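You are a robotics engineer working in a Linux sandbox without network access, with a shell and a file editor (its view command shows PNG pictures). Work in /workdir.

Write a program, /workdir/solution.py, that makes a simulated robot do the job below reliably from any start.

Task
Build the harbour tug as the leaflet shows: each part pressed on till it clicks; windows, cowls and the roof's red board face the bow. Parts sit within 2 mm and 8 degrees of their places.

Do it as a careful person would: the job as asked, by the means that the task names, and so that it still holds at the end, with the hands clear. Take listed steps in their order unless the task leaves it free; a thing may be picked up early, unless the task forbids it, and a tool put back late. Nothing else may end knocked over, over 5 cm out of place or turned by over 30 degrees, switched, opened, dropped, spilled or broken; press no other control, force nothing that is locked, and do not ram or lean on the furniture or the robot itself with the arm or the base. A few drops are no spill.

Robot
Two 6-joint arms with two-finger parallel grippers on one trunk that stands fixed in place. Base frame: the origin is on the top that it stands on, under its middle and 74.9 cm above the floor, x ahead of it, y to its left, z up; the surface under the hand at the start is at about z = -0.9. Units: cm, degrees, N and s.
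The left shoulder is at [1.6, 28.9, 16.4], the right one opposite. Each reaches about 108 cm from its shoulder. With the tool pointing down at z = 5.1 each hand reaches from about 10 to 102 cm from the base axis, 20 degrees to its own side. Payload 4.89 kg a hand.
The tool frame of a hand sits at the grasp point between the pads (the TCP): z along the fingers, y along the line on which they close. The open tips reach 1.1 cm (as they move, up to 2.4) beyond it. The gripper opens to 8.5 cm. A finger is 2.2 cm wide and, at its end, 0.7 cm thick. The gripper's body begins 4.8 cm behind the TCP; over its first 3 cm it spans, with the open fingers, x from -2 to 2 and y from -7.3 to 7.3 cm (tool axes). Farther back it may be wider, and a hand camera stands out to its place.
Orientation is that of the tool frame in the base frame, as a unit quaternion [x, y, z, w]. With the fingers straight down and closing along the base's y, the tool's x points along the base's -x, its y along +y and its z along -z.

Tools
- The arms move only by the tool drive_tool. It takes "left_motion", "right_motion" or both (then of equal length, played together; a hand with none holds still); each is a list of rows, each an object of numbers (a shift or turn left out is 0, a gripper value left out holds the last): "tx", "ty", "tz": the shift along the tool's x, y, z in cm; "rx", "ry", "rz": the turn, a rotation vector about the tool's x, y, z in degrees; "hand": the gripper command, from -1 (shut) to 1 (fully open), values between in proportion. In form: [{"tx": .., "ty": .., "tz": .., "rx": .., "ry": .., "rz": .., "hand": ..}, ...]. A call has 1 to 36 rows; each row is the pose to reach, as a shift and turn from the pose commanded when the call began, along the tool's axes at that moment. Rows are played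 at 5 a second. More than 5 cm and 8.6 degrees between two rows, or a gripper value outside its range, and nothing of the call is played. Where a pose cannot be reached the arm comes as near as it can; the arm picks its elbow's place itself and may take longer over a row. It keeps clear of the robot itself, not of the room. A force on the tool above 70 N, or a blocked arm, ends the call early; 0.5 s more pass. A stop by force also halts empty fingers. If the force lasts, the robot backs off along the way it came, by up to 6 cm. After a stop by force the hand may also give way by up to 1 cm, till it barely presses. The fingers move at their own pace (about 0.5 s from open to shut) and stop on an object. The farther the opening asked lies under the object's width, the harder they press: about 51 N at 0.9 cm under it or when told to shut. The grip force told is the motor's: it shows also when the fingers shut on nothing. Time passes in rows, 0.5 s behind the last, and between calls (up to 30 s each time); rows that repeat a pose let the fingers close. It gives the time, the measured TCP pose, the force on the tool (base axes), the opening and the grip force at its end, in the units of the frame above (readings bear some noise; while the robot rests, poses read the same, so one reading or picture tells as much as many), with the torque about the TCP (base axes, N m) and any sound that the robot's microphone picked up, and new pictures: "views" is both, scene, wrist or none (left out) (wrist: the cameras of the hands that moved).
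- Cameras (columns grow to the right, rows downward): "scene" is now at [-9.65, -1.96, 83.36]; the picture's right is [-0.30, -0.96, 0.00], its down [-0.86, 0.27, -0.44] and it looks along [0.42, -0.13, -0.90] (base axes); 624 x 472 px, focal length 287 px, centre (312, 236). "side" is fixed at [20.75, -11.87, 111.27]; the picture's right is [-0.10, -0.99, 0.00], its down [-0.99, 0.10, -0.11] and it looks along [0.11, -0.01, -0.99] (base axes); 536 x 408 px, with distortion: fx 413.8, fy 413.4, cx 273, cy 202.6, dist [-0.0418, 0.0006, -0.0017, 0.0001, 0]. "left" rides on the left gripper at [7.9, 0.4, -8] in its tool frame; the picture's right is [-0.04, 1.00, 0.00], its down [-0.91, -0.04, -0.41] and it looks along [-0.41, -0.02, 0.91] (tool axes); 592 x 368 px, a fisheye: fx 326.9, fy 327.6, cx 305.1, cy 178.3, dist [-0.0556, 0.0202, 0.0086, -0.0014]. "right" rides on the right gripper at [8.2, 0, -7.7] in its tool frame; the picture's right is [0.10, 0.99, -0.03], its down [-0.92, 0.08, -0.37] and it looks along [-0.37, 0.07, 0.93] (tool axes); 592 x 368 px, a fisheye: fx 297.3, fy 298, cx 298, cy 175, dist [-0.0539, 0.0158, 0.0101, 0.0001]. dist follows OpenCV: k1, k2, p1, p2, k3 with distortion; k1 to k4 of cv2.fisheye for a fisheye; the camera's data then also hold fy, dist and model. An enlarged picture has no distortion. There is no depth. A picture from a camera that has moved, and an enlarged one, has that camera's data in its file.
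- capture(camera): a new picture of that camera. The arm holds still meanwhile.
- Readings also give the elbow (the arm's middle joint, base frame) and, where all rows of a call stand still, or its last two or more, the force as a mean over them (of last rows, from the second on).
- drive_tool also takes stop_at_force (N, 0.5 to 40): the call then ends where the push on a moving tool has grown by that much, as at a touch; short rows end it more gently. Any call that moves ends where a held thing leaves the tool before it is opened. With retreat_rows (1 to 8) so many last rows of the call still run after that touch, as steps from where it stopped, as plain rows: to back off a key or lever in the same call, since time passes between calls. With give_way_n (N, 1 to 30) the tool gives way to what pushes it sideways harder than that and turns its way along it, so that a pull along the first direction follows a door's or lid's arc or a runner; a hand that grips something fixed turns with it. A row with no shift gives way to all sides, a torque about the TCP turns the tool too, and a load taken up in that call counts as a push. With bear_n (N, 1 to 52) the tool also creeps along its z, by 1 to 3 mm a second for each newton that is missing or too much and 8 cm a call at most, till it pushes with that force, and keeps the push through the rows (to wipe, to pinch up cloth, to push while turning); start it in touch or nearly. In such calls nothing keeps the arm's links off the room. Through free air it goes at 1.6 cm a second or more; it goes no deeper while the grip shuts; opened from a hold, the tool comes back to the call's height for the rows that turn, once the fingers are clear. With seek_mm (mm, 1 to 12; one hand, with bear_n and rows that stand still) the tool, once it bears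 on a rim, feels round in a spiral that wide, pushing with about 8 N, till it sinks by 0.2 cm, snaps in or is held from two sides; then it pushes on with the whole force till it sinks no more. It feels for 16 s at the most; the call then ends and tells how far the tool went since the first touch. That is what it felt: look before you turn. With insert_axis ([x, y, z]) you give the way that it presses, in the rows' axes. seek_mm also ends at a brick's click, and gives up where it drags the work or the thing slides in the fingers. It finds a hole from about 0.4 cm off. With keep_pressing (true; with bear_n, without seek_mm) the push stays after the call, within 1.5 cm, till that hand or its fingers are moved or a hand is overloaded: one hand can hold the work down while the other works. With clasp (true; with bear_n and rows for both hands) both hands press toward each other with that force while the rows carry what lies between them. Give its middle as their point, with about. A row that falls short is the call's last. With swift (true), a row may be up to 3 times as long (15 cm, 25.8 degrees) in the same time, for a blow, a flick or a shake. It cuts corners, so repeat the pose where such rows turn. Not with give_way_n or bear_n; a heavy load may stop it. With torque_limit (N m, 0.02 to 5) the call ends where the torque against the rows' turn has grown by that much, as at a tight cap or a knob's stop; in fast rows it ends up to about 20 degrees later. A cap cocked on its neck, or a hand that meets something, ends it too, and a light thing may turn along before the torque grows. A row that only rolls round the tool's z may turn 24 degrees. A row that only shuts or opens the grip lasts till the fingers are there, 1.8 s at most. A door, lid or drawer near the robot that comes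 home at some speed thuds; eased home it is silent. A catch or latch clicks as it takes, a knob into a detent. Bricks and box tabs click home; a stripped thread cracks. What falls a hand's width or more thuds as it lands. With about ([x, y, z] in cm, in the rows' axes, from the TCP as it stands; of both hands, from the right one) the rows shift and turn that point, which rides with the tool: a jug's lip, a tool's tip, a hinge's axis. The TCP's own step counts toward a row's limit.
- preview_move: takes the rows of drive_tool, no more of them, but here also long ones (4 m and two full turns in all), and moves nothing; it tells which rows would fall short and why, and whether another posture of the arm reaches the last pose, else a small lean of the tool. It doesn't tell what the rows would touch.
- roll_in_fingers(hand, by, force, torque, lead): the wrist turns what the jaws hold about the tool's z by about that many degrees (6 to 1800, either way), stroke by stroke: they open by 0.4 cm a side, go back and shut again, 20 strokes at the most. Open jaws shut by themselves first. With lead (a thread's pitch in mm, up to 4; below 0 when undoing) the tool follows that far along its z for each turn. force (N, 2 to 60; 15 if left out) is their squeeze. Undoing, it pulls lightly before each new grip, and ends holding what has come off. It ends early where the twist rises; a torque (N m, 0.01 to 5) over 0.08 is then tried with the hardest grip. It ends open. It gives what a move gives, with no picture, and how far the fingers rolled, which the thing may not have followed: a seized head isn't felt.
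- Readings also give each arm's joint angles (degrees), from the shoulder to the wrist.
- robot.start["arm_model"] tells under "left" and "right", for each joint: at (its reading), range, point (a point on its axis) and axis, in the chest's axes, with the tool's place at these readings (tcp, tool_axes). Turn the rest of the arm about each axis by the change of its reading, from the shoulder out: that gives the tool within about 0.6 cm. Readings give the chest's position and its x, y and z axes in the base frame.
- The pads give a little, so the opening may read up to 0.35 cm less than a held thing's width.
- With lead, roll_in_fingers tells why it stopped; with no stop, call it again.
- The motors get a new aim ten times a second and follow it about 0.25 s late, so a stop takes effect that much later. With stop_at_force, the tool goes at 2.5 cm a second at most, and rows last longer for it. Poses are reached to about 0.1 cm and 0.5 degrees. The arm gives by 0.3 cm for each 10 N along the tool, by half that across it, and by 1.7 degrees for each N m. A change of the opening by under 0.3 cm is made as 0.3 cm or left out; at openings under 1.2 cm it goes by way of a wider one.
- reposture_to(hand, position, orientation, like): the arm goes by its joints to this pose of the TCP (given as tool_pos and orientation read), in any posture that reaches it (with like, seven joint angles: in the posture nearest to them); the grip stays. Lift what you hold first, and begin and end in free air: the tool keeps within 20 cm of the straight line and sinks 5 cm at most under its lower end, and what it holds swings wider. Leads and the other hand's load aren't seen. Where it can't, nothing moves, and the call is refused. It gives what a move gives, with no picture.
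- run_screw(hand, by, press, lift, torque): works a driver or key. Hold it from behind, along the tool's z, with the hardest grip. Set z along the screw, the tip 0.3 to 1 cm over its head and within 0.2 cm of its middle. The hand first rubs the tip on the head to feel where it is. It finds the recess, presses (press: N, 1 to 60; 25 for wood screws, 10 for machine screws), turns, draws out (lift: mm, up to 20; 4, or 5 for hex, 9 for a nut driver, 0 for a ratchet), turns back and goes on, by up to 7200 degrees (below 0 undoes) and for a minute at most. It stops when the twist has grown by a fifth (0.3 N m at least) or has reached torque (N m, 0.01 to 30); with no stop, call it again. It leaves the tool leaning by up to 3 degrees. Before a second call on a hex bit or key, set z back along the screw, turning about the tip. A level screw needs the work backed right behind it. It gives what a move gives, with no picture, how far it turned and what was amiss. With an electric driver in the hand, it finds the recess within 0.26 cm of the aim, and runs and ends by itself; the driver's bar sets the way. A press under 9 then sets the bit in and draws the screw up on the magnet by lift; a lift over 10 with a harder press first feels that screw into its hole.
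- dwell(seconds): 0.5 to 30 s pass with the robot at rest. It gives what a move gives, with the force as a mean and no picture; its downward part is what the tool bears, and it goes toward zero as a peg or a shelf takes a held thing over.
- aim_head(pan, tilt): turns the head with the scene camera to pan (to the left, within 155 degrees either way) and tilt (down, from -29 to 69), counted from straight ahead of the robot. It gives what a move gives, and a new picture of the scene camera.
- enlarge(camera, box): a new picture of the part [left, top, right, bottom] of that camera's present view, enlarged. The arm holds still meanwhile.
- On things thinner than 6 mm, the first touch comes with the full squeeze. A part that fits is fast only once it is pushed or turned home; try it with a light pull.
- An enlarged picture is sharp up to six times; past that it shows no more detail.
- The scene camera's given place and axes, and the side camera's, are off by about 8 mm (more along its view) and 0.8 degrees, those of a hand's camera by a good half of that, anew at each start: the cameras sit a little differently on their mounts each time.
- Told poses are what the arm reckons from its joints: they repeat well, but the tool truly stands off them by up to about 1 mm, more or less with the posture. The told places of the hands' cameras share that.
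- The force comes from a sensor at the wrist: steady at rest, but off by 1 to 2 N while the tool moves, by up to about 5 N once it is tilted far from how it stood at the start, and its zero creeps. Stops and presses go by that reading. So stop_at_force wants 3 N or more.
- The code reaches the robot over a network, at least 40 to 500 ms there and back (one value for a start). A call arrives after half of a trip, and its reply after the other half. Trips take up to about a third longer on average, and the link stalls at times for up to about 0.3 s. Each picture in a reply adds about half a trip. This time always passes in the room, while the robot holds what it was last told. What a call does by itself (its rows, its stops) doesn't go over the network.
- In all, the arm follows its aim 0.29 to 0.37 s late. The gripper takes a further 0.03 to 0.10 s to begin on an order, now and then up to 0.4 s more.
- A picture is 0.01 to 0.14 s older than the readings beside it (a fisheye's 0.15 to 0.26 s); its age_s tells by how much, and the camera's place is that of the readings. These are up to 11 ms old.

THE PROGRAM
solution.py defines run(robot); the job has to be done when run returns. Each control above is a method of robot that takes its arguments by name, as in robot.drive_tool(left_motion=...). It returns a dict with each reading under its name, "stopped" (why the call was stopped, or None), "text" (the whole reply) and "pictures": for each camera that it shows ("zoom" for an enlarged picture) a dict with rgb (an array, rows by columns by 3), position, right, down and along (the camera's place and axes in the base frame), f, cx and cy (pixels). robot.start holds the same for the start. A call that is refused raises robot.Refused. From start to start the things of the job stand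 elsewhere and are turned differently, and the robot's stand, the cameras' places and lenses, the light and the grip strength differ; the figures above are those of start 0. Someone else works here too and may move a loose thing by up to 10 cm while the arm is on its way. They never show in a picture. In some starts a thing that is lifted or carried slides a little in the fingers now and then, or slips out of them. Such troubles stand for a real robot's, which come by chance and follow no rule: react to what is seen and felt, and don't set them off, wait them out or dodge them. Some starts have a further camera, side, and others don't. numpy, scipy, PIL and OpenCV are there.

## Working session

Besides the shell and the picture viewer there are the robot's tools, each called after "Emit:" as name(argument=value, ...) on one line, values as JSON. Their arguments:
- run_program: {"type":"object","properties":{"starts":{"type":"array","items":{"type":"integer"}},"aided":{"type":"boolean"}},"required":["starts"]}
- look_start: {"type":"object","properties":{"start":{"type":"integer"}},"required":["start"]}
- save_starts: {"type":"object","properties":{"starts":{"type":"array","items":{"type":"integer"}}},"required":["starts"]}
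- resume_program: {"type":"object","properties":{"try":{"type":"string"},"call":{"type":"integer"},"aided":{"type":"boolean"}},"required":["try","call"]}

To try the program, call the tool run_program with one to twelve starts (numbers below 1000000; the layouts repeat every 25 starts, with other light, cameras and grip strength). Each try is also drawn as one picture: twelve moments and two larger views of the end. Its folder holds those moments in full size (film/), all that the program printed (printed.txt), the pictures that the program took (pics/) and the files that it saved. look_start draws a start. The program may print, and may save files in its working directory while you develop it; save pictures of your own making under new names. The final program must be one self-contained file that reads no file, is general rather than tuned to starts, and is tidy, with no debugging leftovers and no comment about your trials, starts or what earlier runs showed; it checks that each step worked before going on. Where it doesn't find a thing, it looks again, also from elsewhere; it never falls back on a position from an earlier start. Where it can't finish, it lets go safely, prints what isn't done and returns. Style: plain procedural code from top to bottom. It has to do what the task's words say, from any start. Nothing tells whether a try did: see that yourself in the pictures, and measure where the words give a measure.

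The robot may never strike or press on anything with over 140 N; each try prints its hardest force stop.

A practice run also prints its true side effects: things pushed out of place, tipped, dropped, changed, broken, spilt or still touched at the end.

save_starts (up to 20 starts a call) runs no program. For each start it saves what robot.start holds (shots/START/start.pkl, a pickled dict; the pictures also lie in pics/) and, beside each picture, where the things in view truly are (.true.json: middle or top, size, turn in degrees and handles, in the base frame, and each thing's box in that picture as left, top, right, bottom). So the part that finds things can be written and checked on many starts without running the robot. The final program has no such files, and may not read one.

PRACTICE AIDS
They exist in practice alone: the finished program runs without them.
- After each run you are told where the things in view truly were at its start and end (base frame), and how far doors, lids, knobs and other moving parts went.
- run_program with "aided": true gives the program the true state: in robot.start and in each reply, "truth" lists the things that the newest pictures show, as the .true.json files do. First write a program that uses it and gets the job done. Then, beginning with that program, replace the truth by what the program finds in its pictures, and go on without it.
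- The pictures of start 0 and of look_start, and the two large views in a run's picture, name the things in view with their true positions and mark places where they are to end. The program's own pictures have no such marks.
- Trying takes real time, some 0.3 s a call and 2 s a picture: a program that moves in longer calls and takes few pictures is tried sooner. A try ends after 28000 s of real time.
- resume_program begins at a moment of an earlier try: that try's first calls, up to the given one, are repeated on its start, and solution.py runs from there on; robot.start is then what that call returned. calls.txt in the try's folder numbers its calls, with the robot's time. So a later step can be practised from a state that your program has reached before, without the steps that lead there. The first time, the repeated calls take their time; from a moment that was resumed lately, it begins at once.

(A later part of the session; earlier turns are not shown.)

```bash
cd /workdir && cat src/n_work.py; cat dev0.py dev1.py dev2.py
```

```text
# ---------------------------------------------------------------- handling the parts

ON_PEG = .38
PRESS_ASIDE = {'deckhouse': -1.18, 'cowl': -.9}
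PROBES = np.array(list(product(np.linspace(-.5, .5, 41), np.linspace(-.35, .35, 29), [0])))


def approach(hand, goal, slow):
    """Moves straight to a pose, the last stretch slowly, and tells whether nothing was touched on the way."""
    way = tool(hand)[:3, 3] - goal[:3, 3]
    near = shift(min(slow, norm(way)) * unit(way)) @ goal
    return drive(hand, [*line(tool(hand), near, .45), *line(near, goal, .12), goal], stop_at_force=4)


def bear_down(hand, newtons, anchor):
    """Pushes straight down with a force. Under load the arm gives outward; this keeps the tool over an anchor pose."""
    outward = unit((anchor[:3, 3] - (BASE_X, SIDE[hand] * BASE_Y, 0)) * (1, 1, 0))
    give = .0052 * spot(turn(Z, SIDE[hand] * 16), outward)
    for _ in range(3):
        back = .7 * (anchor - tool(hand))[:3, 3] * (1, 1, 0) - give * (newtons - force(hand)[2])
        drive(hand, shift(np.outer((.5, 1, 1), back)) @ tool(hand), bear_n=float(np.clip(newtons, 1, 52)),
              insert_axis=(-tool(hand)[2, :3]).tolist())
        if force(hand)[2] > .85 * newtons - 1.5:
            break


def boat_cover(hull):
    return [(world.body_model, hull), (world.peg_model, hull)]


def sight_boat(view, cover):
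    """The hull's pose as a close picture shows it, and the support for it."""
    return fit_edges(world.peg_model, world.hull, [view], (.12, .12, .04, 1e-4, 1e-4, .003), (.35, .13),
                     hand_cover(view) + cover + [(world.body_model, world.hull)])


def let_go(slant=1):
    """Opens the fingers a little and draws back. The part is then loose where it was held."""
    held, T = world.held, tool(world.held.hand)
    part = Record(kind=held.kind, pose=T @ held.pose, middle=spot(T @ held.pose, world.kit[held.kind].middle),
                  belief=1, merit=0, checked=False)
    world.held = None
    world.loose.append(part)
    drive(held.hand, [T], max(held.width, opening(held.hand)) + RELEASE_PLAY)
    slide(held.hand, backed(T, slant, held.depth), .6)
    return part


def pick_up(part, plan, is_seated=False):
    """Takes a last look at a part from just above, grasps it and lifts it; off its seat, only with a light pull."""
    hand, model = plan.hand, world.kit[part.kind]
    height = plan.depth if plan.slant else HOVER
    world.tried += [(hand, plan.source @ plan.grasp), (hand, plan.target @ plan.grasp)]
    use(hand)
    travel(hand, joints_for(hand, backed(plan.source @ plan.grasp, plan.slant, height)), plan.width + plan.play)
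    view = photograph(hand, part.middle, model.radius + 1)
    seen, support = fit_edges(model, part.pose, [view], (.15, .15, .04, .01, .01, .03), (.4, .2, .12),
                              hand_cover(view) + boat_cover(world.hull))
    if 0 < support < .42 or apart(spot(seen, model.middle), part.middle) > .6:
        raise Trouble(f'the {part.kind} is no longer where it was')
    source = seen @ inv(part.pose) @ plan.source
    goal = source @ plan.grasp
    has_touched = not approach(hand, goal, .8)
    if not is_at(hand, goal, .27):
        slide(hand, backed(goal, plan.slant, height))
        raise Trouble(f'something is in the way of grasping the {part.kind}')
    if has_touched:
        slide(hand, shift(.1 * Z) @ tool(hand))
    drive(hand, [tool(hand)] * 2, 0)
    off = (inv(tool(hand)) @ goal)[:3, 3] * (1, 0, 1)
    world.held = Record(hand=hand, kind=part.kind, pose=shift(off) @ inv(plan.grasp), width=plan.width, depth=plan.depth, source=source)
    forget(part)
    if not EMPTY < opening(hand) < plan.width + .9:
        let_go(plan.slant)
        raise Trouble(f'the fingers did not close on the {part.kind}')
    if is_seated and not any(slide(hand, shift(Z) @ goal, .08, stop_at_force=3) for _ in range(2)):
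        slide(hand, goal, .1)
        let_go()
        raise Fast(f'the {part.kind} holds on its peg')
    if not slide(hand, backed(goal, plan.slant, height), .6):
        raise Trouble(f'the {part.kind} could not be lifted')


def carry_to(places):
    """Takes the held part to just above that one of the places where it can best be let go, and gives that place."""
    held = world.held
    grasp = Record(pose=inv(held.pose), width=held.width, depth=held.depth)
    costs = stance_costs(held.hand, held.kind, shift(.15 * Z) @ places, grasp, RELEASE_PLAY, [0, 1], obstacles())
    if not np.isfinite(costs.min()):
        raise NoWay(f'the {held.kind} cannot be set down there as it is held')
    place = places[costs.argmin()]
    travel(held.hand, joints_for(held.hand, shift(HOVER * Z) @ place @ grasp.pose))
    return place


def lay_down(place):
    """Lowers the held part until something touches, and lets it go."""
    hand, goal = world.held.hand, place @ inv(world.held.pose)
    travel(hand, joints_for(hand, shift(HOVER * Z) @ goal))
    corners = carry(place, world.kit[world.held.kind].corners)
    drop = (corners[:, 2] - floor_height(corners)).min()
    approach(hand, shift(-(drop + .2) * Z) @ goal, 1.2)
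    slide(hand, shift(.08 * Z) @ tool(hand))
    let_go()


def check_grip(view):
    """Corrects where the held part is believed to sit between the fingers."""
    held, model = world.held, world.kit[world.held.kind]
    own, fingers = Record(**{**vars(view), 'pose': inv(view.tool) @ view.pose}), [(hand_cover(view)[0][0], np.eye(4))]
    kept, support = fit_edges(model, held.pose, [own], (.05, .02, .05, .01, .02, .01), (.2, .1), fingers)
    slid, slid_support = fit_edges(model, held.pose, [own], (.4, .02, .4, .01, .15, .01), (.9, .5, .2, .1), fingers)
    if abs(opening(held.hand) + .1 - held.width) > .25 or max(support, slid_support) < .4:
        raise Trouble(f'the {held.kind} does not sit well between the fingers')
    if slid_support > max(support + .15, .55):
        held.pose = slid
    else:
        middle = spot(held.pose, model.middle)
        across = unit(np.cross(Y, middle - own.pose[:3, 3]))
        held.pose = shift(across * (across @ (spot(kept, model.middle) - middle))) @ held.pose


def aim_at(seat, home):
    """Takes the held part over its seat, looks at both, and gives the pose in which the part is home."""
    hand, radius = world.held.hand, max(world.kit[seat.kind].radius + 3, 7)
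    travel(hand, joints_for(hand, shift(HOVER * Z) @ home @ inv(world.held.pose)))
    for has_tracked in (False, True):
        view = photograph(hand, home[:3, 3] + (HOVER / 2 + .5) * Z, radius)
        check_grip(view)
        hull, support = sight_boat(view, [])
        seen = hull @ inv(world.hull) @ home
        is_near = norm((seen - home)[:3, 3]) < .3
        if support > .45 and is_near or has_tracked:
            return seen if support > .6 and is_near else home
        track_hull(hand)
        home = carry_to(seat_poses(seat))


def touch_down(hand, goal, start):
    """Lowers the held part from a height over its goal till it bears, and gives the tool's place there."""
    over = [shift(height * Z) @ goal for height in np.arange(PEG + .35, start + .01, .45)[::-1]]
    lift = shift(max(over[0][2, 3] - tool(hand)[2, 3], 0) * Z) @ tool(hand)
    if drive(hand, [lift, lift, *over, over[-1]], stop_at_force=8):
        unloaded = force(hand)[2]
        if not drive(hand, shift(np.outer(np.arange(PEG + .35, -.4, -.1), Z)) @ goal, stop_at_force=4):
            bear_down(hand, unloaded + 5, tool(hand))
        place = tool(hand)[:3, 3]
        if force(hand)[2] > unloaded + 2.5:
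            bear_down(hand, unloaded + 1.5, tool(hand))
        if place[2] > goal[2, 3] - .3:
            return place
    slide(hand, shift(HOVER * Z) @ goal, .6)
    raise Trouble(f'the peg for the {world.held.kind} is not where it seemed to be')


def next_probe(offsets, misses):
    """The offset that most likely finds the peg, given the misses so far. A lower miss was on the peg's chamfer."""
    odds = 1 / (1 + np.square(PROBES / (.2, .14, 1)).sum(1)) ** 3
    top = np.median(misses[:, 2].tolist() + [PEG + .06])
    for miss in misses:
        near = np.exp(-(apart(offsets, miss) / .11) ** 4)
        odds *= 1.02 - near if miss[2] > top - .06 else .04 + np.exp(-np.square(apart(offsets, miss) / .05 - 2))
    return offsets[((cdist(offsets, offsets) < .06) @ odds).argmax()]


def set_on_peg(home):
    """Lowers the held part onto its peg. Where it lands on top of the peg, it is lifted and tried a little to the side."""
    hand, goal, tries = world.held.hand, home @ inv(world.held.pose), np.zeros((0, 3))
    closing = unit(goal[:3, 1] * (1, 1, 0))
    offsets = PROBES @ np.array([np.cross(closing, Z), closing, Z])
    while len(tries) < 22:
        place = touch_down(hand, shift(next_probe(offsets, tries)) @ goal, PEG + .35 if len(tries) else HOVER)
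        tries = np.vstack([tries, place - goal[:3, 3]])
        lowest = tries[tries[:, 2].argmin()]
        if lowest[2] < max(ON_PEG, min(tries[:, 2].max() - .28, PEG)):
            if lowest[2] < tries[-1, 2]:
                touch_down(hand, shift(lowest * (1, 1, 0)) @ goal, PEG + .35)
            return
    slide(hand, shift(HOVER * Z) @ goal, .6)
    raise Trouble(f'the {world.held.kind} did not go on its peg')


def hover_to_press(seat, first_hand, part=None):
    """Brings shut finger tips over the part on a seat. Gives the hand, and its pose when they touch the part at home."""
    model, aside = world.kit[seat.kind], PRESS_ASIDE.get(seat.kind, 0) * world.scale * X
    top = aside + model.skin[np.abs(model.skin - aside)[:, :2].max(1) < 1, 2].max() * Z
    home, stances = world.hull @ seat.pose, []
    step = 180 if seat.kind in PRESS_ASIDE else 90 if KIT[seat.kind][2] else 30
    T = home @ shift(top + tip_reach(0) * Z) @ turn(Z, np.arange(0, 360, step)) @ DOWN
    fixed = np.concatenate([obstacles(part), home @ part_boxes(seat.kind)])
    for hand in SIDE:
        gaps = np.min([clearance(hand, joints_for(hand, shift(up * Z) @ T), hand_boxes(0, 0), fixed, .4) for up in (.4, HOVER)], 0)
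        costs = np.abs(joints_for(hand, T) - joints(hand)).max(1) / 100 - 10 * gaps + 2 * (hand != first_hand)
        stances += [(cost, hand, U) for cost, U in zip(costs[gaps > .1], T[gaps > .1])]
    if not stances:
        raise NoWay(f'the {seat.kind} cannot be reached from above')
    _, hand, T = min(stances, key=lambda stance: stance[0])
    use(hand)
    travel(hand, joints_for(hand, shift(3 * Z) @ T), 0)
    return hand, T


def press_home(seat, hand, part=None):
    """Sees that a part stands on its peg, and presses on it, harder and harder, till all parts so far have clicked.

    Gives the height at which the part then stands over its seat.
    """
    model, due = world.kit[seat.kind], sum(other.filled or other is seat for other in world.seats)
    for has_tracked in (False, True):
        hand, T = hover_to_press(seat, hand, part)
        standing = shift(.15 * Z) @ world.hull @ seat.pose
        view = photograph(hand, spot(standing, model.middle), model.radius + 3)
        hull, support = sight_boat(view, [(model, standing)])
        moved = (hull @ inv(world.hull) @ standing - standing)[:3, 3] * (1, 1, 0)
        if support > .5 and norm(moved) < .15 or has_tracked:
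            break
        track_hull(hand)
    seen, support = fit_edges(model, standing, [view], (.1, .1, .1, .05, .05, .03), (.3, .15), hand_cover(view) + boat_cover(world.hull))
    if 0 < support < .42 or apart(seen[:3, 3], standing[:3, 3]) > .4:
        raise Trouble(f'the {seat.kind} does not stand on its peg')
    if not approach(hand, shift(-.45 * Z) @ T, 1.4):
        anchor = tool(hand)
        bear_down(hand, 4, anchor)
        for newtons in (15, 24, 33, 42, 51):
            if world.clicks < due and tool(hand)[2, 3] - T[2, 3] < ON_PEG + .08:
                bear_down(hand, newtons, anchor)
        bear_down(hand, 4, anchor)
    height = tool(hand)[2, 3] - T[2, 3]
    slide(hand, shift(HOVER * Z) @ T)
    return height


def mend(hand):
    """Where a fitted part was heard to come loose, presses on all of them again, the latest first."""
    fitted = [seat for seat in world.seats if seat.filled]
    for seat in fitted[::-1]:
        if world.clicks < len(fitted):
            try:
                press_home(seat, hand)
            except Trouble:
                continue
    world.clicks = len(fitted)


def recover():
    """After a mishap, looks for what was dropped, or lays down what is still held."""
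    held, dropped, world.dropped = world.held, world.dropped, None
    if dropped:
        T, world.hints = tool(dropped.hand), []
        slide(dropped.hand, shift(2 * Z) @ T)
        scan(T[:3, 3] * (1, 1, 0))
    if not held:
        return
    model = world.kit[held.kind]
    base = np.r_[spot(held.source, model.middle)[:2], carry(held.source, model.corners)[:, 2].min() - 1]
    places = [shift(point) @ turn(Z, yaw) @ shift(-base) @ held.source
              for point in free_spots(held.kind, base, None) for yaw in range(0, 360, 30)]
    lay_down(carry_to(np.array(places)))


def relay(part, seat):
    """Lays a part down in a better place and way. If need be, the arm beside it makes room for the other one."""
    near = nearer_hand(part.middle)
    plan = plan_detour(part, seat, False) or plan_detour(part, seat, True)
    is_cramped = not plan
    if is_cramped:
        park(near, part.middle)
        plan = plan_detour(part, seat, False) or plan_detour(part, seat, True)
    if plan:
        pick_up(part, plan)
        lay_down(plan.target)
    if is_cramped:
        park(near)
    if not plan:
        world.daring += .7
        raise (Trouble if world.daring < 2.5 else GiveUp)(f'there is no way to grasp the {seat.kind}')


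def is_on_seat(part, seat):
    home = world.hull @ seat.pose
    return norm((part.pose - home)[:3, 3]) < .45 and turned_from(seat.kind, part.pose, home) < 10


def fill(seat):
    """Fits a part to a seat. One that cannot be taken there in one grasp is first laid down in a better way."""
    presses, clicks, is_in_doubt = 0, world.clicks, False
    world.tried, world.daring = [], 0
    for _ in range(16):
        try:
            recover()
            if is_in_doubt:
                scan(spot(world.hull, seat.pose[:3, 3]))
            part, is_in_doubt = locate(seat), False
            hand, is_seated = nearer_hand(part.middle), is_on_seat(part, seat)
            if presses > 1 or not is_seated:
                plan, presses = plan_fitting(part, seat), 0
                if not plan:
                    relay(part, seat)
                    continue
                pick_up(part, plan, is_seated)
                set_on_peg(aim_at(seat, plan.target))
                part, hand = let_go(), plan.hand
            presses, clicks = presses + 1, min(clicks, world.clicks)
            if abs(press_home(seat, hand, part)) > .35 or world.clicks <= clicks:
                raise Trouble(f'the {seat.kind} has not clicked home')
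            forget(part)
            seat.filled = True
            model_boat()
            return mend(hand)
        except Fast:
            world.clicks = clicks + 1
        except Trouble as trouble:
            print(f'Trying again: {trouble}.')
            is_in_doubt = world.held is not None
    raise GiveUp(f'the {seat.kind} could not be fitted')


# ---------------------------------------------------------------- the job

def start_up(robot):
    """Finds the hull, from it the bench, and the true places of the cameras. Till then, the arms keep well away from all."""
    vars(world).update(robot=robot, reading=robot.start, clicks=0, daring=0, held=None, dropped=None, loose=[], hints=[],
                       seats=[], rest={}, grey={}, tints=dict(TINTS), scale=.98, hull=shift((32, 0, 4)) @ turn(Z, -90))
    world.mount = {hand: inv(tool(hand)) @ camera_pose(robot.start['pictures'][hand]) for hand in SIDE}
    world.mount_error = {hand: np.eye(4) for hand in SIDE}
    world.room = {'bench': shift((30, 0, 4)) @ bench_boxes(12), 'clutter': box([(0, -70, -2)], [(70, 70, 9)]),
                  'leaflet': leaflet_boxes(np.array([49., 40, 0]), np.array([49., -42, 0]))}
    model_boat()
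    draw_back()
    world.hull = find_hull('left')
    place_bench()
    for hand in SIDE:
        park(hand)
    calibrate()
    place_bench()
    build_kit()
    world.seats = list_seats()


def place_bench():
    bench = world.bench = shift(world.hull[:3, 3]) @ turn(Z, np.degrees(np.arctan(world.hull[1, 1] / world.hull[0, 1])))
    world.room.update(bench=bench @ bench_boxes(0), clutter=bench @ box([(-30, 42, -5)], [(40, 80, 4)]),
                      leaflet=bench @ leaflet_boxes(np.array([20., 28, -5]), np.array([20., -29, -5])))


def run(robot):
    try:
        start_up(robot)
        survey(0)
        for seat in world.seats:
            fill(seat)
        print('The tug is built.')
    except (GiveUp, Trouble, robot.Refused) as reason:
        missing = [seat.kind for seat in world.seats if not seat.filled]
        print(f'Not finished: {reason}. Not fitted: {", ".join(missing) or "all parts"}.')
    for step in (recover, lambda: use('left'), lambda: use('right')):
        try:
            step()
        except (Trouble, robot.Refused) as reason:
            print(f'The hands could not be cleared: {reason}.')
import pickle,time,sys
np.set_printoptions(suppress=True,precision=2,linewidth=250)
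OUT=[]; LOG=[]
def P(*a):
    if not OUT: OUT.append(open('out.txt','w'))
    print(*a,file=OUT[0],flush=True)
def stack():
    f=sys._getframe(2); n=[]
    while f:
        if f.f_code.co_name not in ('run','<module>','drive','wrapped','_run_code','_run_module_code','run_path','_run_module_as_main'): n.append(f.f_code.co_name)
        f=f.f_back
    return '<'.join(n[:3])
class Spy:
    def __init__(s,r): s.r=r; s.start=r.start; s.Refused=r.Refused; s.n=0
    def __getattr__(s,name):
        def call(**k):
            r=getattr(s.r,name)(**k); s.n+=1
            if name=='drive_tool':
                h='left' if 'left_motion' in k else 'right'
                extra=[l.replace("the force on the tool changed by as much as was asked; the commanded pose now lies on the row's line, as far along as the tool got",'FORCE') for l in r['text'].split('\n') if not l.startswith(('left_','right_','chest','head','time_s','left joints','right joints','stops so far'))]
                P(' #%d'%s.n,r['time_s'],stack(),h[0],len(k[h+'_motion']),r[h+'_tool_pos'],'F',r[h+'_force'],'w',r[h+'_width'],*extra)
            return r
        return call
_ph=photograph
def photograph(hand,target,radius):
    v=_ph(hand,target,radius); v.n=len(LOG); d=dict(vars(v)); d.update(blurs={},target=target,tag=stack(),rgb=cv2.imencode('.webp',v.rgb,[cv2.IMWRITE_WEBP_QUALITY,101])[1],q={h:joints(h) for h in SIDE}); LOG.append(d)
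    P('photo',v.n,d['tag'],hand,target,v.pose[:3,3],joints(hand).round(),'cpu',round(time.process_time())); return v
def dump():
    pickle.dump(dict(log=LOG,**{k:v for k,v in vars(world).items() if k not in('robot','reading','kit') and not k.endswith('_model')}),open('log.pkl','wb'))


import traceback
_fe=fit_edges
def fit_edges(model,T,views,slack,reaches,others=()):
    U,s=_fe(model,T,views,slack,reaches,others); c=sys._getframe(1).f_code.co_name
    if c in('pick_up','check_grip','aim_at','press_home','track_hull','find_hull','sight_boat','check_seated'):
        at=model.middle if model not in [] and model is not world.peg_model else world.seat.pose[:3,3]
        P('   fit',c,'boat' if model is world.peg_model else 'part','sup %.2f'%s,'d',spot(U,at)-spot(T,at),'r',rotation_vector(U@inv(T)).round(1))
        LOG[-1].setdefault('fits',[]).append((c,'boat' if model is world.peg_model else next((k for k,m in getattr(world,'kit',{}).items() if m is model),None),T,U,s))
    return U,s
def wrap(name,before=None,after=None):
    f=globals()[name]
    def wrapped(*a,**k):
        if before: before(*a,**k)
        try: r=f(*a,**k)
        except Trouble as e:
            if not hasattr(e,'said'): e.said=1; P('!! TROUBLE',name,e)
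            raise
        if after: after(r,*a,**k)
        return r
    globals()[name]=wrapped
def show_plan(tag):
    def f(pl,part,*a,**k):
        if not pl: P('PLAN',tag,'none',part.kind,part.middle,part.pose[2,:3]); return
        a,b=pl.source@pl.grasp,pl.target@pl.grasp
        P('PLAN',tag,part.kind,part.middle,'up',part.pose[2,:3],'%s %d/%d%s c%.1f play %.1f slant %.1f w %.2f'%(pl.hand[0],angle(a[:3,2],-Z),angle(b[:3,2],-Z),'v' if b[2,0]<-.1 else '',pl.cost,pl.play,pl.slant,pl.width),'from',a[:3,3],'to',b[:3,3])
    return f
def seat_start(seat): world.seat=seat; P('=====SEAT',[s is seat for s in world.seats].index(True),seat.kind,'call',world.robot.n,'cpu',round(time.process_time()))
wrap('fill',seat_start)
wrap('plan_fitting',None,show_plan('fit')); wrap('plan_detour',None,show_plan('detour'))
wrap('inspect',None,lambda r,p:P('INSPECT',p.kind,p.middle,'->',[(f.kind,f.middle,round(f.support,2),round(float(f.votes),2)) for f in r]))
wrap('survey',None,lambda r,t:P('SURVEY',len(world.loose),[(p.kind[:5],*p.middle[:2].round().astype(int).tolist(),int(100*p.belief)) for p in sorted(world.loose,key=lambda p:p.kind)]))
wrap('scan',None,lambda r,t:P('SCAN',t,[(p.kind[:5],*p.middle[:2].round().astype(int).tolist(),int(100*p.belief)) for p in world.loose if apart(p.middle,t)<18],'HINTS',[(p.kind[:5],*p.middle[:2].round().astype(int).tolist(),int(100*p.votes)) for p in world.hints if apart(p.middle,t)<18]))
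wrap('set_on_peg',lambda home:P('GOAL',(home@inv(world.held.pose))[:3,3]))
wrap('touch_down',None,lambda r,h,g,s:P('TOUCH',round(r[2]-g[2,3],2),r[:2]-g[:2,3],g[:2,3]))
wrap('park',None,lambda r,h,s=None:P('PARK',h,s,world.rest[h]))
wrap('track_hull',lambda h:setattr(world,'h0',world.hull),lambda r,h:P('HULL',(world.hull-world.h0)[:2,3],rotation_vector(world.hull@inv(world.h0))[2].round(2)))
wrap('hover_to_press',None,lambda r,*a:P('PRESSGOAL',r[1][:3,3]))
wrap('window_match',None,lambda r,*a:P('WINDOWS',r))
wrap('calibrate',None,lambda r:P('CAL',world.hull[:3,3],rotation_vector(world.hull),world.scale))
for n in('drive','relay','pick_up','aim_at','press_home','recover','lay_down','carry_to','locate'): wrap(n)
def _note(v,*a): LOG[-1].update(hull=world.hull,filled=sum(s.filled for s in world.seats),held=world.held and dict(vars(world.held)),loose=[Record(**vars(p)) for p in world.loose],rest=dict(world.rest),done=[s.filled for s in world.seats])
wrap('photograph',None,_note)
def proof():
    try:
        t=spot(world.hull,(1,0,4)); eye=spot(world.hull,(24,0,22)); hand=nearer_hand(eye)
        fake=[Record(pose=shift(spot(world.hull,(23*np.cos(a),23*np.sin(a),24))),tool=np.eye(4)) for a in np.radians([70,110,150,180,-70,-110,-150])]
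        v=look(hand,t,9.5,29,49,fake); cv2.imwrite('proof.jpg',v.rgb[...,::-1]); use('left'); use('right')
    except Exception as e: P('no proof',e)
_run=run
def run(robot):
    try:
        _run(Spy(robot))
        if world.seats and world.seats[10].filled: proof()
    except Exception: P(traceback.format_exc()); raise
    finally:
        P('END cpu',round(time.process_time())); dump()
# drop injector
import os
_drive=drive; RNG=np.random.default_rng(); DROPS={}
def drive(hand,path,width=None,**o):
    st=stack()
    if world.held and width is None and DROPS.get(id(world.seat),0)<2 and len(path)>5 and ((st.startswith('travel<aim_at') and RNG.random()<.2) or (o.get('stop_at_force')==8 and RNG.random()<.35)):
        k=RNG.integers(len(path)//2 if not o else 1,len(path)); _drive(hand,path[:k],**o); w=opening(hand); P('INJECT',st,k,len(path))
        _drive(hand,[tool(hand)]*2,w+.7); _drive(hand,[shift(1.5*Z)@tool(hand)]*2); _drive(hand,[tool(hand)]*3,0); return False
    return _drive(hand,path,width,**o)
_fill=fill
def fill(seat):
    try: _fill(seat)
    except GiveUp as e:
        P('!! TROUBLE GIVEUP',e); print('GIVEUP',e)
        if seat.kind in('deckhouse','hatch','wheelhouse','roof','smokestack'): raise
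```

```bash
cd /workdir && cat lib.py ed.py t20.py t25.py vw.py; cat sm.py f.sh; ls runs | tail -12; ls /tmp/*.py
```

```text
import sys,pickle,glob,json,time
import util as U
def loadsrc(upto='z'):
    for f in sorted(glob.glob('src/[a-%s]_*.py'%upto)): exec(compile(open(f).read(),f,'exec'),globals())
loadsrc()
np.set_printoptions(suppress=True,linewidth=200,precision=3)
def mkview(p): return Record(rgb=p['rgb'],f=p['f'],centre=np.array([p['cx'],p['cy']])-.5,pose=U.campose(p),blurs={})
def draw(m,T,v,sz=250,pad=1.15):
    t=trace(m,T,v,.1,most=3000); c=pixels(v,spot(T,m.middle)); r=m.radius*v.f/norm(v.pose[:3,3]-T[:3,3])*pad
    k=sz/(2*r); im=cv2.warpAffine(v.rgb,np.array([[k,0,sz/2-c[0]*k],[0,k,sz/2-c[1]*k]]),(sz,sz),flags=cv2.INTER_CUBIC)
    if t:
        for a in ((t.at-c)*k+sz/2).round().astype(int):
            if 0<=a.min() and a.max()<sz: im[a[1],a[0]]=(0,255,255)
    return im
def loadrun(d):
    D=pickle.load(open(d+'/log.pkl','rb')); V=[]
    for p in D['log']:
        v=Record(**p); v.blurs={}
        if v.rgb.ndim<3: v.rgb=cv2.imdecode(v.rgb,1)
        v.pose=v.told@D['mount_error'][v.hand]; V.append(v)
    world.__dict__.update({k:x for k,x in D.items() if k!='log'}); model_boat()
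    if '018_' in d:
        dz=shift((world.hull[2,3]-world.bench[2,3])*Z); world.bench=dz@world.bench; world.board=dz@world.board; world.room={k:dz@b for k,b in world.room.items()}
    return V
def goto(v):
    world.hull=v.hull; world.held=v.held and Record(**v.held); world.loose=list(getattr(v,'loose',[])); world.hints=[]; world.tried=[]; world.rest=getattr(v,'rest',world.rest); world.daring=0
    for i,s in enumerate(world.seats): s.filled=v.done[i] if getattr(v,'done',0) else i<v.filled
    model_boat(); world.reading={}
    for h in SIDE:
        T=tool_at(h,v.joints[h]); world.reading.update({h+'_joint angles':np.insert(v.joints[h],2,0),h+'_width':v.opening,h+'_tool_pos':T[:3,3],h+'_orientation':Rotation.from_matrix(T[:3,:3]).as_quat()})
def prep(d):
    V=loadrun(d)
    for v in V:
        if not hasattr(v,'joints'): v.joints=getattr(v,'q',None) or {v.hand:joints_for(v.hand,v.tool)}
    world.bench=shift(world.hull[:3,3])@turn(Z,np.degrees(np.arctan(world.hull[1,1]/world.hull[0,1])))
    world.grey={h:peg_grey([v for v in V[1:13] if v.hand==h]) for h in SIDE}; world.tints=dict(TINTS)
    world.seats=[Record(kind=k,filled=False) for s in LEAFLET for k,_,_ in s]; world.loose=[]; world.room.pop('rest',0)
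    return V[13:-1 if '015' in d else -3]
NAMES={'towing winch':'winch','engine hatch':'hatch','anchor windlass':'windlass','wheelhouse roof':'roof','signal mast':'mast','roof beacon':'beacon','smokestack crown':'crown','cowl ventilator':'cowl'}
def truth(s):
    out={}
    for f in glob.glob(f'shots/{s%25}/pics/*.true.json'):
        for t in json.load(open(f))['things']: out[tuple(t['centre'])]=dict(t,kind=NAMES.get(t['name'],t['name']))
    return list(out.values())
DS=['runs/016_start0']+[f'runs/015_start{s}' for s in(2,4,20)]+sorted(glob.glob('runs/017_*'))
import resource
resource.setrlimit(resource.RLIMIT_AS,(2500000000,)*2)
def sub(f,*pairs):
    import glob
    f=(glob.glob('src/'+f+'_*.py') or [f])[0]; s=open(f).read()
    for a,b in zip(pairs[::2],pairs[1::2]):
        if isinstance(a,tuple): i=s.index(a[0]); a=s[i:s.index(a[1],i) if a[1] else None]
        assert s.count(a)==1,(f,s.count(a),a); s=s.replace(a,b)
    open(f,'w').write(s)
def ed(*pairs):
    import glob
    S={f:open(f).read() for f in glob.glob('src/*.py')}
    for a,b in zip(pairs[::2],pairs[1::2]):
        k=a[0] if isinstance(a,tuple) else a; F=[f for f in S for _ in range(S[f].count(k))]
        assert len(F)==1,(F,a); s=S[F[0]]; i=s.index(k)
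        j=i+len(k) if k is a else s.index(a[1],i) if a[1] else len(s)
        S[F[0]]=s[:i]+b+s[j:]
    for f in S: open(f,'w').write(S[f])
from t17 import *
for di in eval(sys.argv[1]):
    loadrun(D8[di]); build_kit(); grasps_for.cache_clear()
    if len(sys.argv)>2: print(time.time()-t,{k:(len(g.cost),np.unique(g.width).round(2).tolist()) for k,g in world.grasps.items()})
    world.seats=list_seats(); world.loose=[]
    for f in pickle.load(open(f'keep/ins{di}.pkl','rb'))[0]:
        if not any(overlap(f,p) for p in world.loose): world.loose.append(f)
    out=[]; t=time.time()
    for s in world.seats:
        C=[p for p in world.loose if p.kind==s.kind]
        if C:
            p=min(C,key=lambda p:apart(p.middle,spot(world.hull,s.pose[:3,3]))); pl=plan_fitting(p,s); tag=''
            if not pl:
                t1=time.time(); pl=plan_detour(p,s,False) or plan_detour(p,s,True); tag='DETOUR(%d>%d %ds)'%(angle(p.pose[:3,2],Z),angle(pl.target[:3,2],Z),time.time()-t1) if pl else 'FAIL%s'%p.middle.round()
            if pl:
                a,b=pl.source@pl.grasp,pl.target@pl.grasp
                tag+='%s %d/%d%s c%.1f%s'%(pl.hand[0],angle(a[:3,2],-Z),angle(b[:3,2],-Z),'v' if b[2,0]<-.1 else '',pl.cost,'!'*(pl.play<1)+'~'*(pl.play>1.5)+'/'*(pl.slant>0))
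            out.append(s.kind[:5]+':'+tag); world.loose=[x for x in world.loose if x is not p]
        s.filled=True
    print(di,round(time.time()-t),' | '.join(out),flush=True)
from lib import *
from PIL import Image
ims=[]
for d,ns in eval(sys.argv[1]):
    V=loadrun('runs/'+d); build_kit()
    for n in ns:
        v=V[n]; world.hull=v.hull
        for i,s in enumerate(world.seats): s.filled=i<v.filled
        model_boat(); read_colours(v)
        ims.append(np.vstack([cv2.resize(v.rgb,(250,250),interpolation=cv2.INTER_AREA),cv2.resize(np.uint8(np.dstack([v.strange,np.clip(v.votes[COLOURS.index('white')][1:-1,1:-1],0,1),0*v.strange])*255),(250,250),interpolation=cv2.INTER_AREA)]))
Image.fromarray(np.hstack(ims)).save('pics/a.png')
from lib import *
from PIL import Image
# usage: vw.py run size n[,n...] [raw]
V=loadrun(sys.argv[1]); build_kit(); sz=int(sys.argv[2]); ims=[]; last=None
for n in eval(sys.argv[3]):
    v=V[n]; k=sz/len(v.rgb); im=cv2.resize(v.rgb,(sz,sz),interpolation=cv2.INTER_AREA)
    if v.filled!=last:
        for i,s in enumerate(world.seats): s.filled=i<v.filled
        model_boat(); last=v.filled
    world.held=v.held and Record(**v.held); done=set()
    for c,what,T,U,s in getattr(v,'fits',[])*(len(sys.argv)<5):
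        if what is None or what in done: continue
        done.add(what); m=world.peg_model if what=='boat' else world.kit[what]
        if c=='check_grip': U=v.tool@U
        t=trace(m,U,v,.1,hand_cover(v)+[(world.body_model,U)] if what=='boat' else hand_cover(v)[:1],most=1500)
        if t:
            for a in ((t.at+.5)*k-.5).round().astype(int):
                if 0<=a.min() and a.max()<sz: im[a[1],a[0]]=(0,255,255) if what=='boat' else (255,0,255)
    cv2.putText(im,str(n),(3,14),0,.5,(255,255,0)); ims.append(im)
c=max(1,1280//sz); c=min(c,len(ims)); ims+=[0*ims[0]]*(-len(ims)%c)
Image.fromarray(np.vstack([np.hstack(ims[i:i+c]) for i in range(0,len(ims),c)])).save('pics/a.png')
print([(n,V[n].tag,V[n].hull[:3,3].round(2).tolist()) for n in eval(sys.argv[3])])
import sys,re,numpy as np
def nums(s): return [float(x) for x in re.findall(r'-?\d+\.?\d*',s)]
def summarize(d,only=None):
    L=open(d+'/out.txt').read().split('\n'); cur=''; goal=None; pg=None; out=[]
    for l in L:
        if l.startswith('=====SEAT'): out.append(cur); cur=l.split('SEAT')[1].split(' cpu')[0].replace('call ','#')+':'
        elif l.startswith('PLAN'):
            m=re.search(r'([lr] \d+/\d+v? c\S+)',l); cur+=' [%s%s]'%('D ' if 'detour' in l else '',m.group(1) if m else 'none')
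        elif l.startswith('GOAL'): goal=nums(l)
        elif l.startswith('PRESSGOAL'): pg=nums(l); cur+=' |P'
        elif l.startswith('!! TROUBLE'): cur+=' !!'+l[11:]
        elif l.startswith('   fit') and '-f' in sys.argv:
            n=nums(l.split('sup')[1]); cur+=' %s%d(%s)'%(l.split()[1][0]+l.split()[2][0],100*n[0],','.join('%d'%round(100*x) for x in n[1:4]))
        elif l.startswith('HULL'): cur+=' TRACK'+l[4:]
        elif l.startswith('PARK') and cur: cur+=' PARK'
        elif l.startswith('TOUCH'): n=nums(l); cur+=' h%d'%round(100*n[0])+'(%d,%d)'%(round(100*(n[3]+n[1]-goal[0])),round(100*(n[4]+n[2]-goal[1])))*(abs(n[3]-goal[0])+abs(n[4]-goal[1])>.03 and n[0]<.42)
        elif l.startswith(' #'):
            m=re.match(r' #(\d+) \S+ (\S+) . \d+ (\[.*?\]) F (\[.*?\]) w (\S+)(.*)',l); st=m.group(2); p=nums(m.group(3)); F=nums(m.group(4)); x=m.group(6)
            if 0: pass
            elif 'bear_down<press' in st: cur+=' %d@%d'%(round(100*(p[2]-pg[2])),F[2])
            elif st.startswith('approach<pick') and 'FORCE' in x: cur+=' touch'
            elif 'stopped' in x and 'FORCE' not in x: cur+=' {#%s %s %s}'%(m.group(1),st,x[:150])
            if 'heard' in x: cur+='*'+('' if 'snap' in x else x.split('heard')[1][:20])
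    out.append(cur); return out
if __name__=='__main__':
    for d in sys.argv[1:]:
        if d[0]!='-':
            print(d)
            for l in summarize(d):
                if '-t' not in sys.argv or '!!' in l or '{' in l or 'TRACK' in l: print(l[:1200])
#!/bin/bash
awk "/=====SEAT $2 /{p=1;print;next} /=====SEAT/{p=0} p" /workdir/runs/$1/out.txt | sed 's/; the commanded pose.*//; s/np.float64//g; s/array//g; s/out of reach, approached as far as the arm can//' | cut -c1-${3:-210}
018_start57
018_start60
019_start0
019_start41
020_start36
020_start38
020_start41
020_start57
021_start100
021_start101
021_start107
021_start111
/tmp/d.py
/tmp/e.py
/tmp/rim.py
/tmp/t.py
/tmp/t2.py
```

```bash
cd /workdir && cat src/d_model.py src/e_edges.py; grep -n "def park" -A22 keep/src_b/h_move.py
```

```text
def faces_and_edges(points):
    """A convex solid's triangles with their planes, and its edges with the two triangles that meet there."""
    hull = ConvexHull(points)
    edges = [(*np.delete(corners, k), i, j)
             for i, corners in enumerate(hull.simplices) for k, j in enumerate(hull.neighbors[i])
             if i < j and hull.equations[i, :3] @ hull.equations[j, :3] < .9999]
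    return hull.simplices, hull.equations, np.array(edges)


def cast(model, start, ends):
    """For each line from start to an end, the share of its length at which it enters each solid."""
    height = model.planes[:, :3] @ start + model.planes[:, 3]
    rate = (ends - start) @ model.planes[:, :3].T + 1e-12
    t = -height / rate
    enter = np.maximum.reduceat(np.where(rate < 0, t, -np.inf), model.first_plane, axis=1)
    leave = np.minimum.reduceat(np.where(rate > 0, t, np.inf), model.first_plane, axis=1)
    return np.where((enter < leave) & (leave > 0), enter, np.inf)


def build_model(solids, scale=1., spacing=.12):
    """Samples a shape's edges and surface, for matching it to pictures."""
    planes, edge, skin, bounds = [], [], [], []
    patch = sum(ConvexHull(points * scale).area for _, points in solids) / 2000
    for number, (_, points) in enumerate(solids):
        points = points * scale
        triangles, faces, edges = faces_and_edges(points)
        planes.append(np.unique(faces.round(4), axis=0))
        bounds.append((points.min(0), points.max(0)))
        for a, b, i, j in edges:
            along = points[b] - points[a]
            count = int(norm(along) / spacing + RANDOM.random())
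            edge += [(*points[a] + along * (k + .5) / count, *unit(along), *faces[i, :3], *faces[j, :3], number)
                     for k in range(count)]
        a, b, c = points[triangles].swapaxes(0, 1)
        area = norm(np.cross(b - a, c - a), axis=1).cumsum() / 2
        marks = np.arange(.5, area[-1] / patch)
        k = np.searchsorted(area, marks * patch)
        u, v = np.sqrt(marks * .7549 % 1)[:, None], (marks * .5698 % 1)[:, None]
        skin.append(np.c_[a[k] * (1 - u) + u * (b[k] * (1 - v) + c[k] * v), faces[k, :3], 0 * k + number])
    edge, skin = np.array(edge), RANDOM.permutation(np.vstack(skin))
    corners = np.vstack([points for _, points in solids]) * scale
    model = Record(planes=np.vstack(planes), first_plane=np.cumsum([0] + [len(p) for p in planes[:-1]]),
                   solids=[(colour, points * scale) for colour, points in solids], bounds=np.array(bounds),
                   corners=corners[ConvexHull(corners).vertices], middle=(corners.min(0) + corners.max(0)) / 2,
                   edge=edge[:, :3], tangent=edge[:, 3:6], flanks=edge[:, 6:12].reshape(-1, 2, 3),
                   edge_solid=edge[:, 12].astype(int))
    model.radius = norm(corners - model.middle, axis=1).max()
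    model.crease = angle(model.flanks[:, 0], model.flanks[:, 1]) > 35
    outside = (skin[:, :3] + .005 * skin[:, 3:6]) @ model.planes[:, :3].T + model.planes[:, 3]
    skin = skin[np.maximum.reduceat(outside, model.first_plane, axis=1).min(1) > 0]
    model.skin, model.normal, model.skin_solid = skin[:, :3], skin[:, 3:6], skin[:, 6].astype(int)
    model.area = len(skin) * patch
    return model


# ---------------------------------------------------------------- fitting models to edges

HALF = 12


def to_pixels(view, points):
    """Pixel places of points that are given in the camera's frame."""
    return points[..., :2] / np.maximum(points[..., 2:], .1) * view.f + view.centre


def pixels(view, points):
    return to_pixels(view, (points - view.pose[:3, 3]) @ view.pose[:3, :3])


def sample(image, at):
    at = at.astype(np.float32)
    return cv2.remap(image, at[..., 0], at[..., 1], cv2.INTER_LINEAR, borderMode=cv2.BORDER_REPLICATE)


def blurred(view, sigma):
    sigma = 2 ** (round(2 * np.log2(max(sigma, 1))) / 2)
    if sigma not in view.blurs:
        view.blurs[sigma] = cv2.GaussianBlur(np.sqrt(view.rgb.astype(np.float32) + 10), (0, 0), sigma)
    return view.blurs[sigma], sigma


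def trace(model, T, view, reach, others=(), most=350):
    """Edge strength in a picture along short lines across the model's visible edges.

    Each line has 2 * HALF + 1 samples and spans the reach to either side. slope tells by how many
    samples each edge moves for a nudge of the model about its middle.
    """
    local = inv(view.pose) @ T
    eye = inv(local)[:3, 3]
    facing = np.einsum('nkj,nj->nk', model.flanks, unit(eye - model.edge)) > 0
    k = np.flatnonzero(np.where(model.crease, facing.any(1), facing[:, 0] != facing[:, 1]))
    at = to_pixels(view, carry(local, model.edge[k]))
    k = k[((at > 4) & (at < np.array(view.rgb.shape[1::-1]) - 5)).all(1)]
    k = k[np.linspace(0, len(k) - 1, min(len(k), 2 * most)).astype(int)]
    proud = model.edge[k] + .012 * unit(model.flanks[k].sum(1)) + .05 * unit(eye - model.edge[k])
    seen = cast(model, eye, proud).min(1) > 1
    for other, U in others:
        into = inv(U) @ T
        seen &= cast(other, spot(into, eye), carry(into, proud)).min(1) > 1
    k = k[seen]
    if len(k) == 0:
        return None
    points = carry(local, model.edge[k])
    at = to_pixels(view, points)
    along = unit(to_pixels(view, points + .01 * model.tangent[k] @ local[:3, :3].T) - at)
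    across = along[:, ::-1] * (1, -1)
    pitch = max(reach * view.f / points[:, 2].mean() / HALF, .5)
    image, sigma = blurred(view, pitch)
    line = at[:, None] + across[:, None] * pitch * np.arange(-HALF, HALF + 1)[:, None]
    a, b, c, d = (sample(image, line + sigma * (i * across + 1.5 * j * along)[:, None])
                  for i in (1, -1) for j in (1, -1))
    contrast = np.maximum(norm(a + b - c - d, axis=2) - norm(a - b + c - d, axis=2), 0) / 2
    normal = np.c_[across, -(across * points[:, :2]).sum(1) / points[:, 2]] @ view.pose[:3, :3].T
    normal *= view.f / points[:, 2:] / pitch
    lever = (model.edge[k] - model.middle) @ T[:3, :3].T
    return Record(index=k, at=at, across=across, pitch=pitch, strength=contrast / (contrast + 1.),
                  slope=np.c_[normal, np.cross(lever, normal)])


def nearest_edges(strength, expected, width):
    """Per line, the place of the edge that best matches the expected place, and how well it does."""
    left, mid, right = strength[:, :-2], strength[:, 1:-1], strength[:, 2:]
    place = np.arange(1 - HALF, HALF) + np.clip((right - left) / (4 * mid - 2 * left - 2 * right + 1e-6), -.5, .5)
    merit = mid * ((mid >= left) & (mid > right)) * np.exp(-.5 * ((place - expected[:, None]) / width) ** 2)
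    best = np.arange(len(merit)), merit.argmax(1)
    return place[best], merit[best]


def fit_edges(model, T, views, slack, reaches, others=()):
    """Moves a model onto its edges in the views; slack is how far each of the six axes is expected to be off.

    Returns the pose and the share of the visible edges that the pictures bear out.
    """
    stiffness, total, support = np.diag(1 / np.square(slack)), np.zeros(6), 0.
    for reach in reaches:
        traces = [t for t in (trace(model, T, view, reach, others) for view in views) if t]
        if not traces:
            return T, 0.
        slope, strength = np.vstack([t.slope for t in traces]), np.vstack([t.strength for t in traces])
        table = np.pad(strength, ((0, 0), (1, 1))).ravel()
        rows = np.arange(len(slope)) * (2 * HALF + 3)
        step, spread = np.zeros(6), inv(slope.T @ slope / len(slope) / (.3 * HALF) ** 2 + stiffness)
        for _ in range(6):
            steps = RANDOM.multivariate_normal(step, spread, 500, method='eigh', check_valid='ignore')
            steps[:2] = step, np.zeros(6)
            merit = table[np.clip(steps @ slope.T + HALF + 1.5, 0, 2 * HALF + 2).astype(np.int32) + rows].mean(1)
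            merit -= .002 * np.square((steps + total) / slack).sum(1)
            elite = steps[np.argsort(-merit)[:25]]
            step = elite[0]
            spread = (elite - step).T @ (elite - step) / 40
        for width in (2, 1.5, 1.5):
            place, merit = nearest_edges(strength, slope @ step, width)
            weighted = slope.T * merit * 40 / len(slope)
            step = np.linalg.solve(weighted @ slope + stiffness, weighted @ place - stiffness @ total)
        T, total = nudge(step, spot(T, model.middle)) @ T, total + step
        support = np.minimum(merit / .25, 1).mean()
    return T, support


148:def park(hand, shun=None):
149-    """Moves an arm to a resting place as far to its side as the room allows, and well clear of the air above a given point."""
150-    m = SIDE[hand]
151-    use(hand)
152-    places = np.array(list(product(range(18, 46, 3), range(20, 56, 2), (26, 32) if shun is None else (32, 44, 56)))) * (1, m, 1)
153-    q = joints_for(hand, shift(places) @ DOWN)
154-    free = clearance(hand, q, hand_boxes(0, FULL_OPENING), obstacles()) > 2
155-    if free.any():
156-        middles = ball_middles(hand, link_frames(hand, q[free]))[:, 4:]
157-        merit = (m * middles[..., 1]).min(1) + .2 * m * places[free, 1] + .1 * places[free, 2]
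158-        if shun is not None:
159-            column = shun + np.outer(range(0, 40, 5), (0, -.3 * m, 1))
160-            merit += 10 * (norm(middles[:, None] - column[:, None], axis=3) - BALLS[4:, 4]).min((1, 2))
161-        travel(hand, q[free][merit.argmax()])
162-        world.rest[hand] = q[free][merit.argmax()]
163-
164-
```

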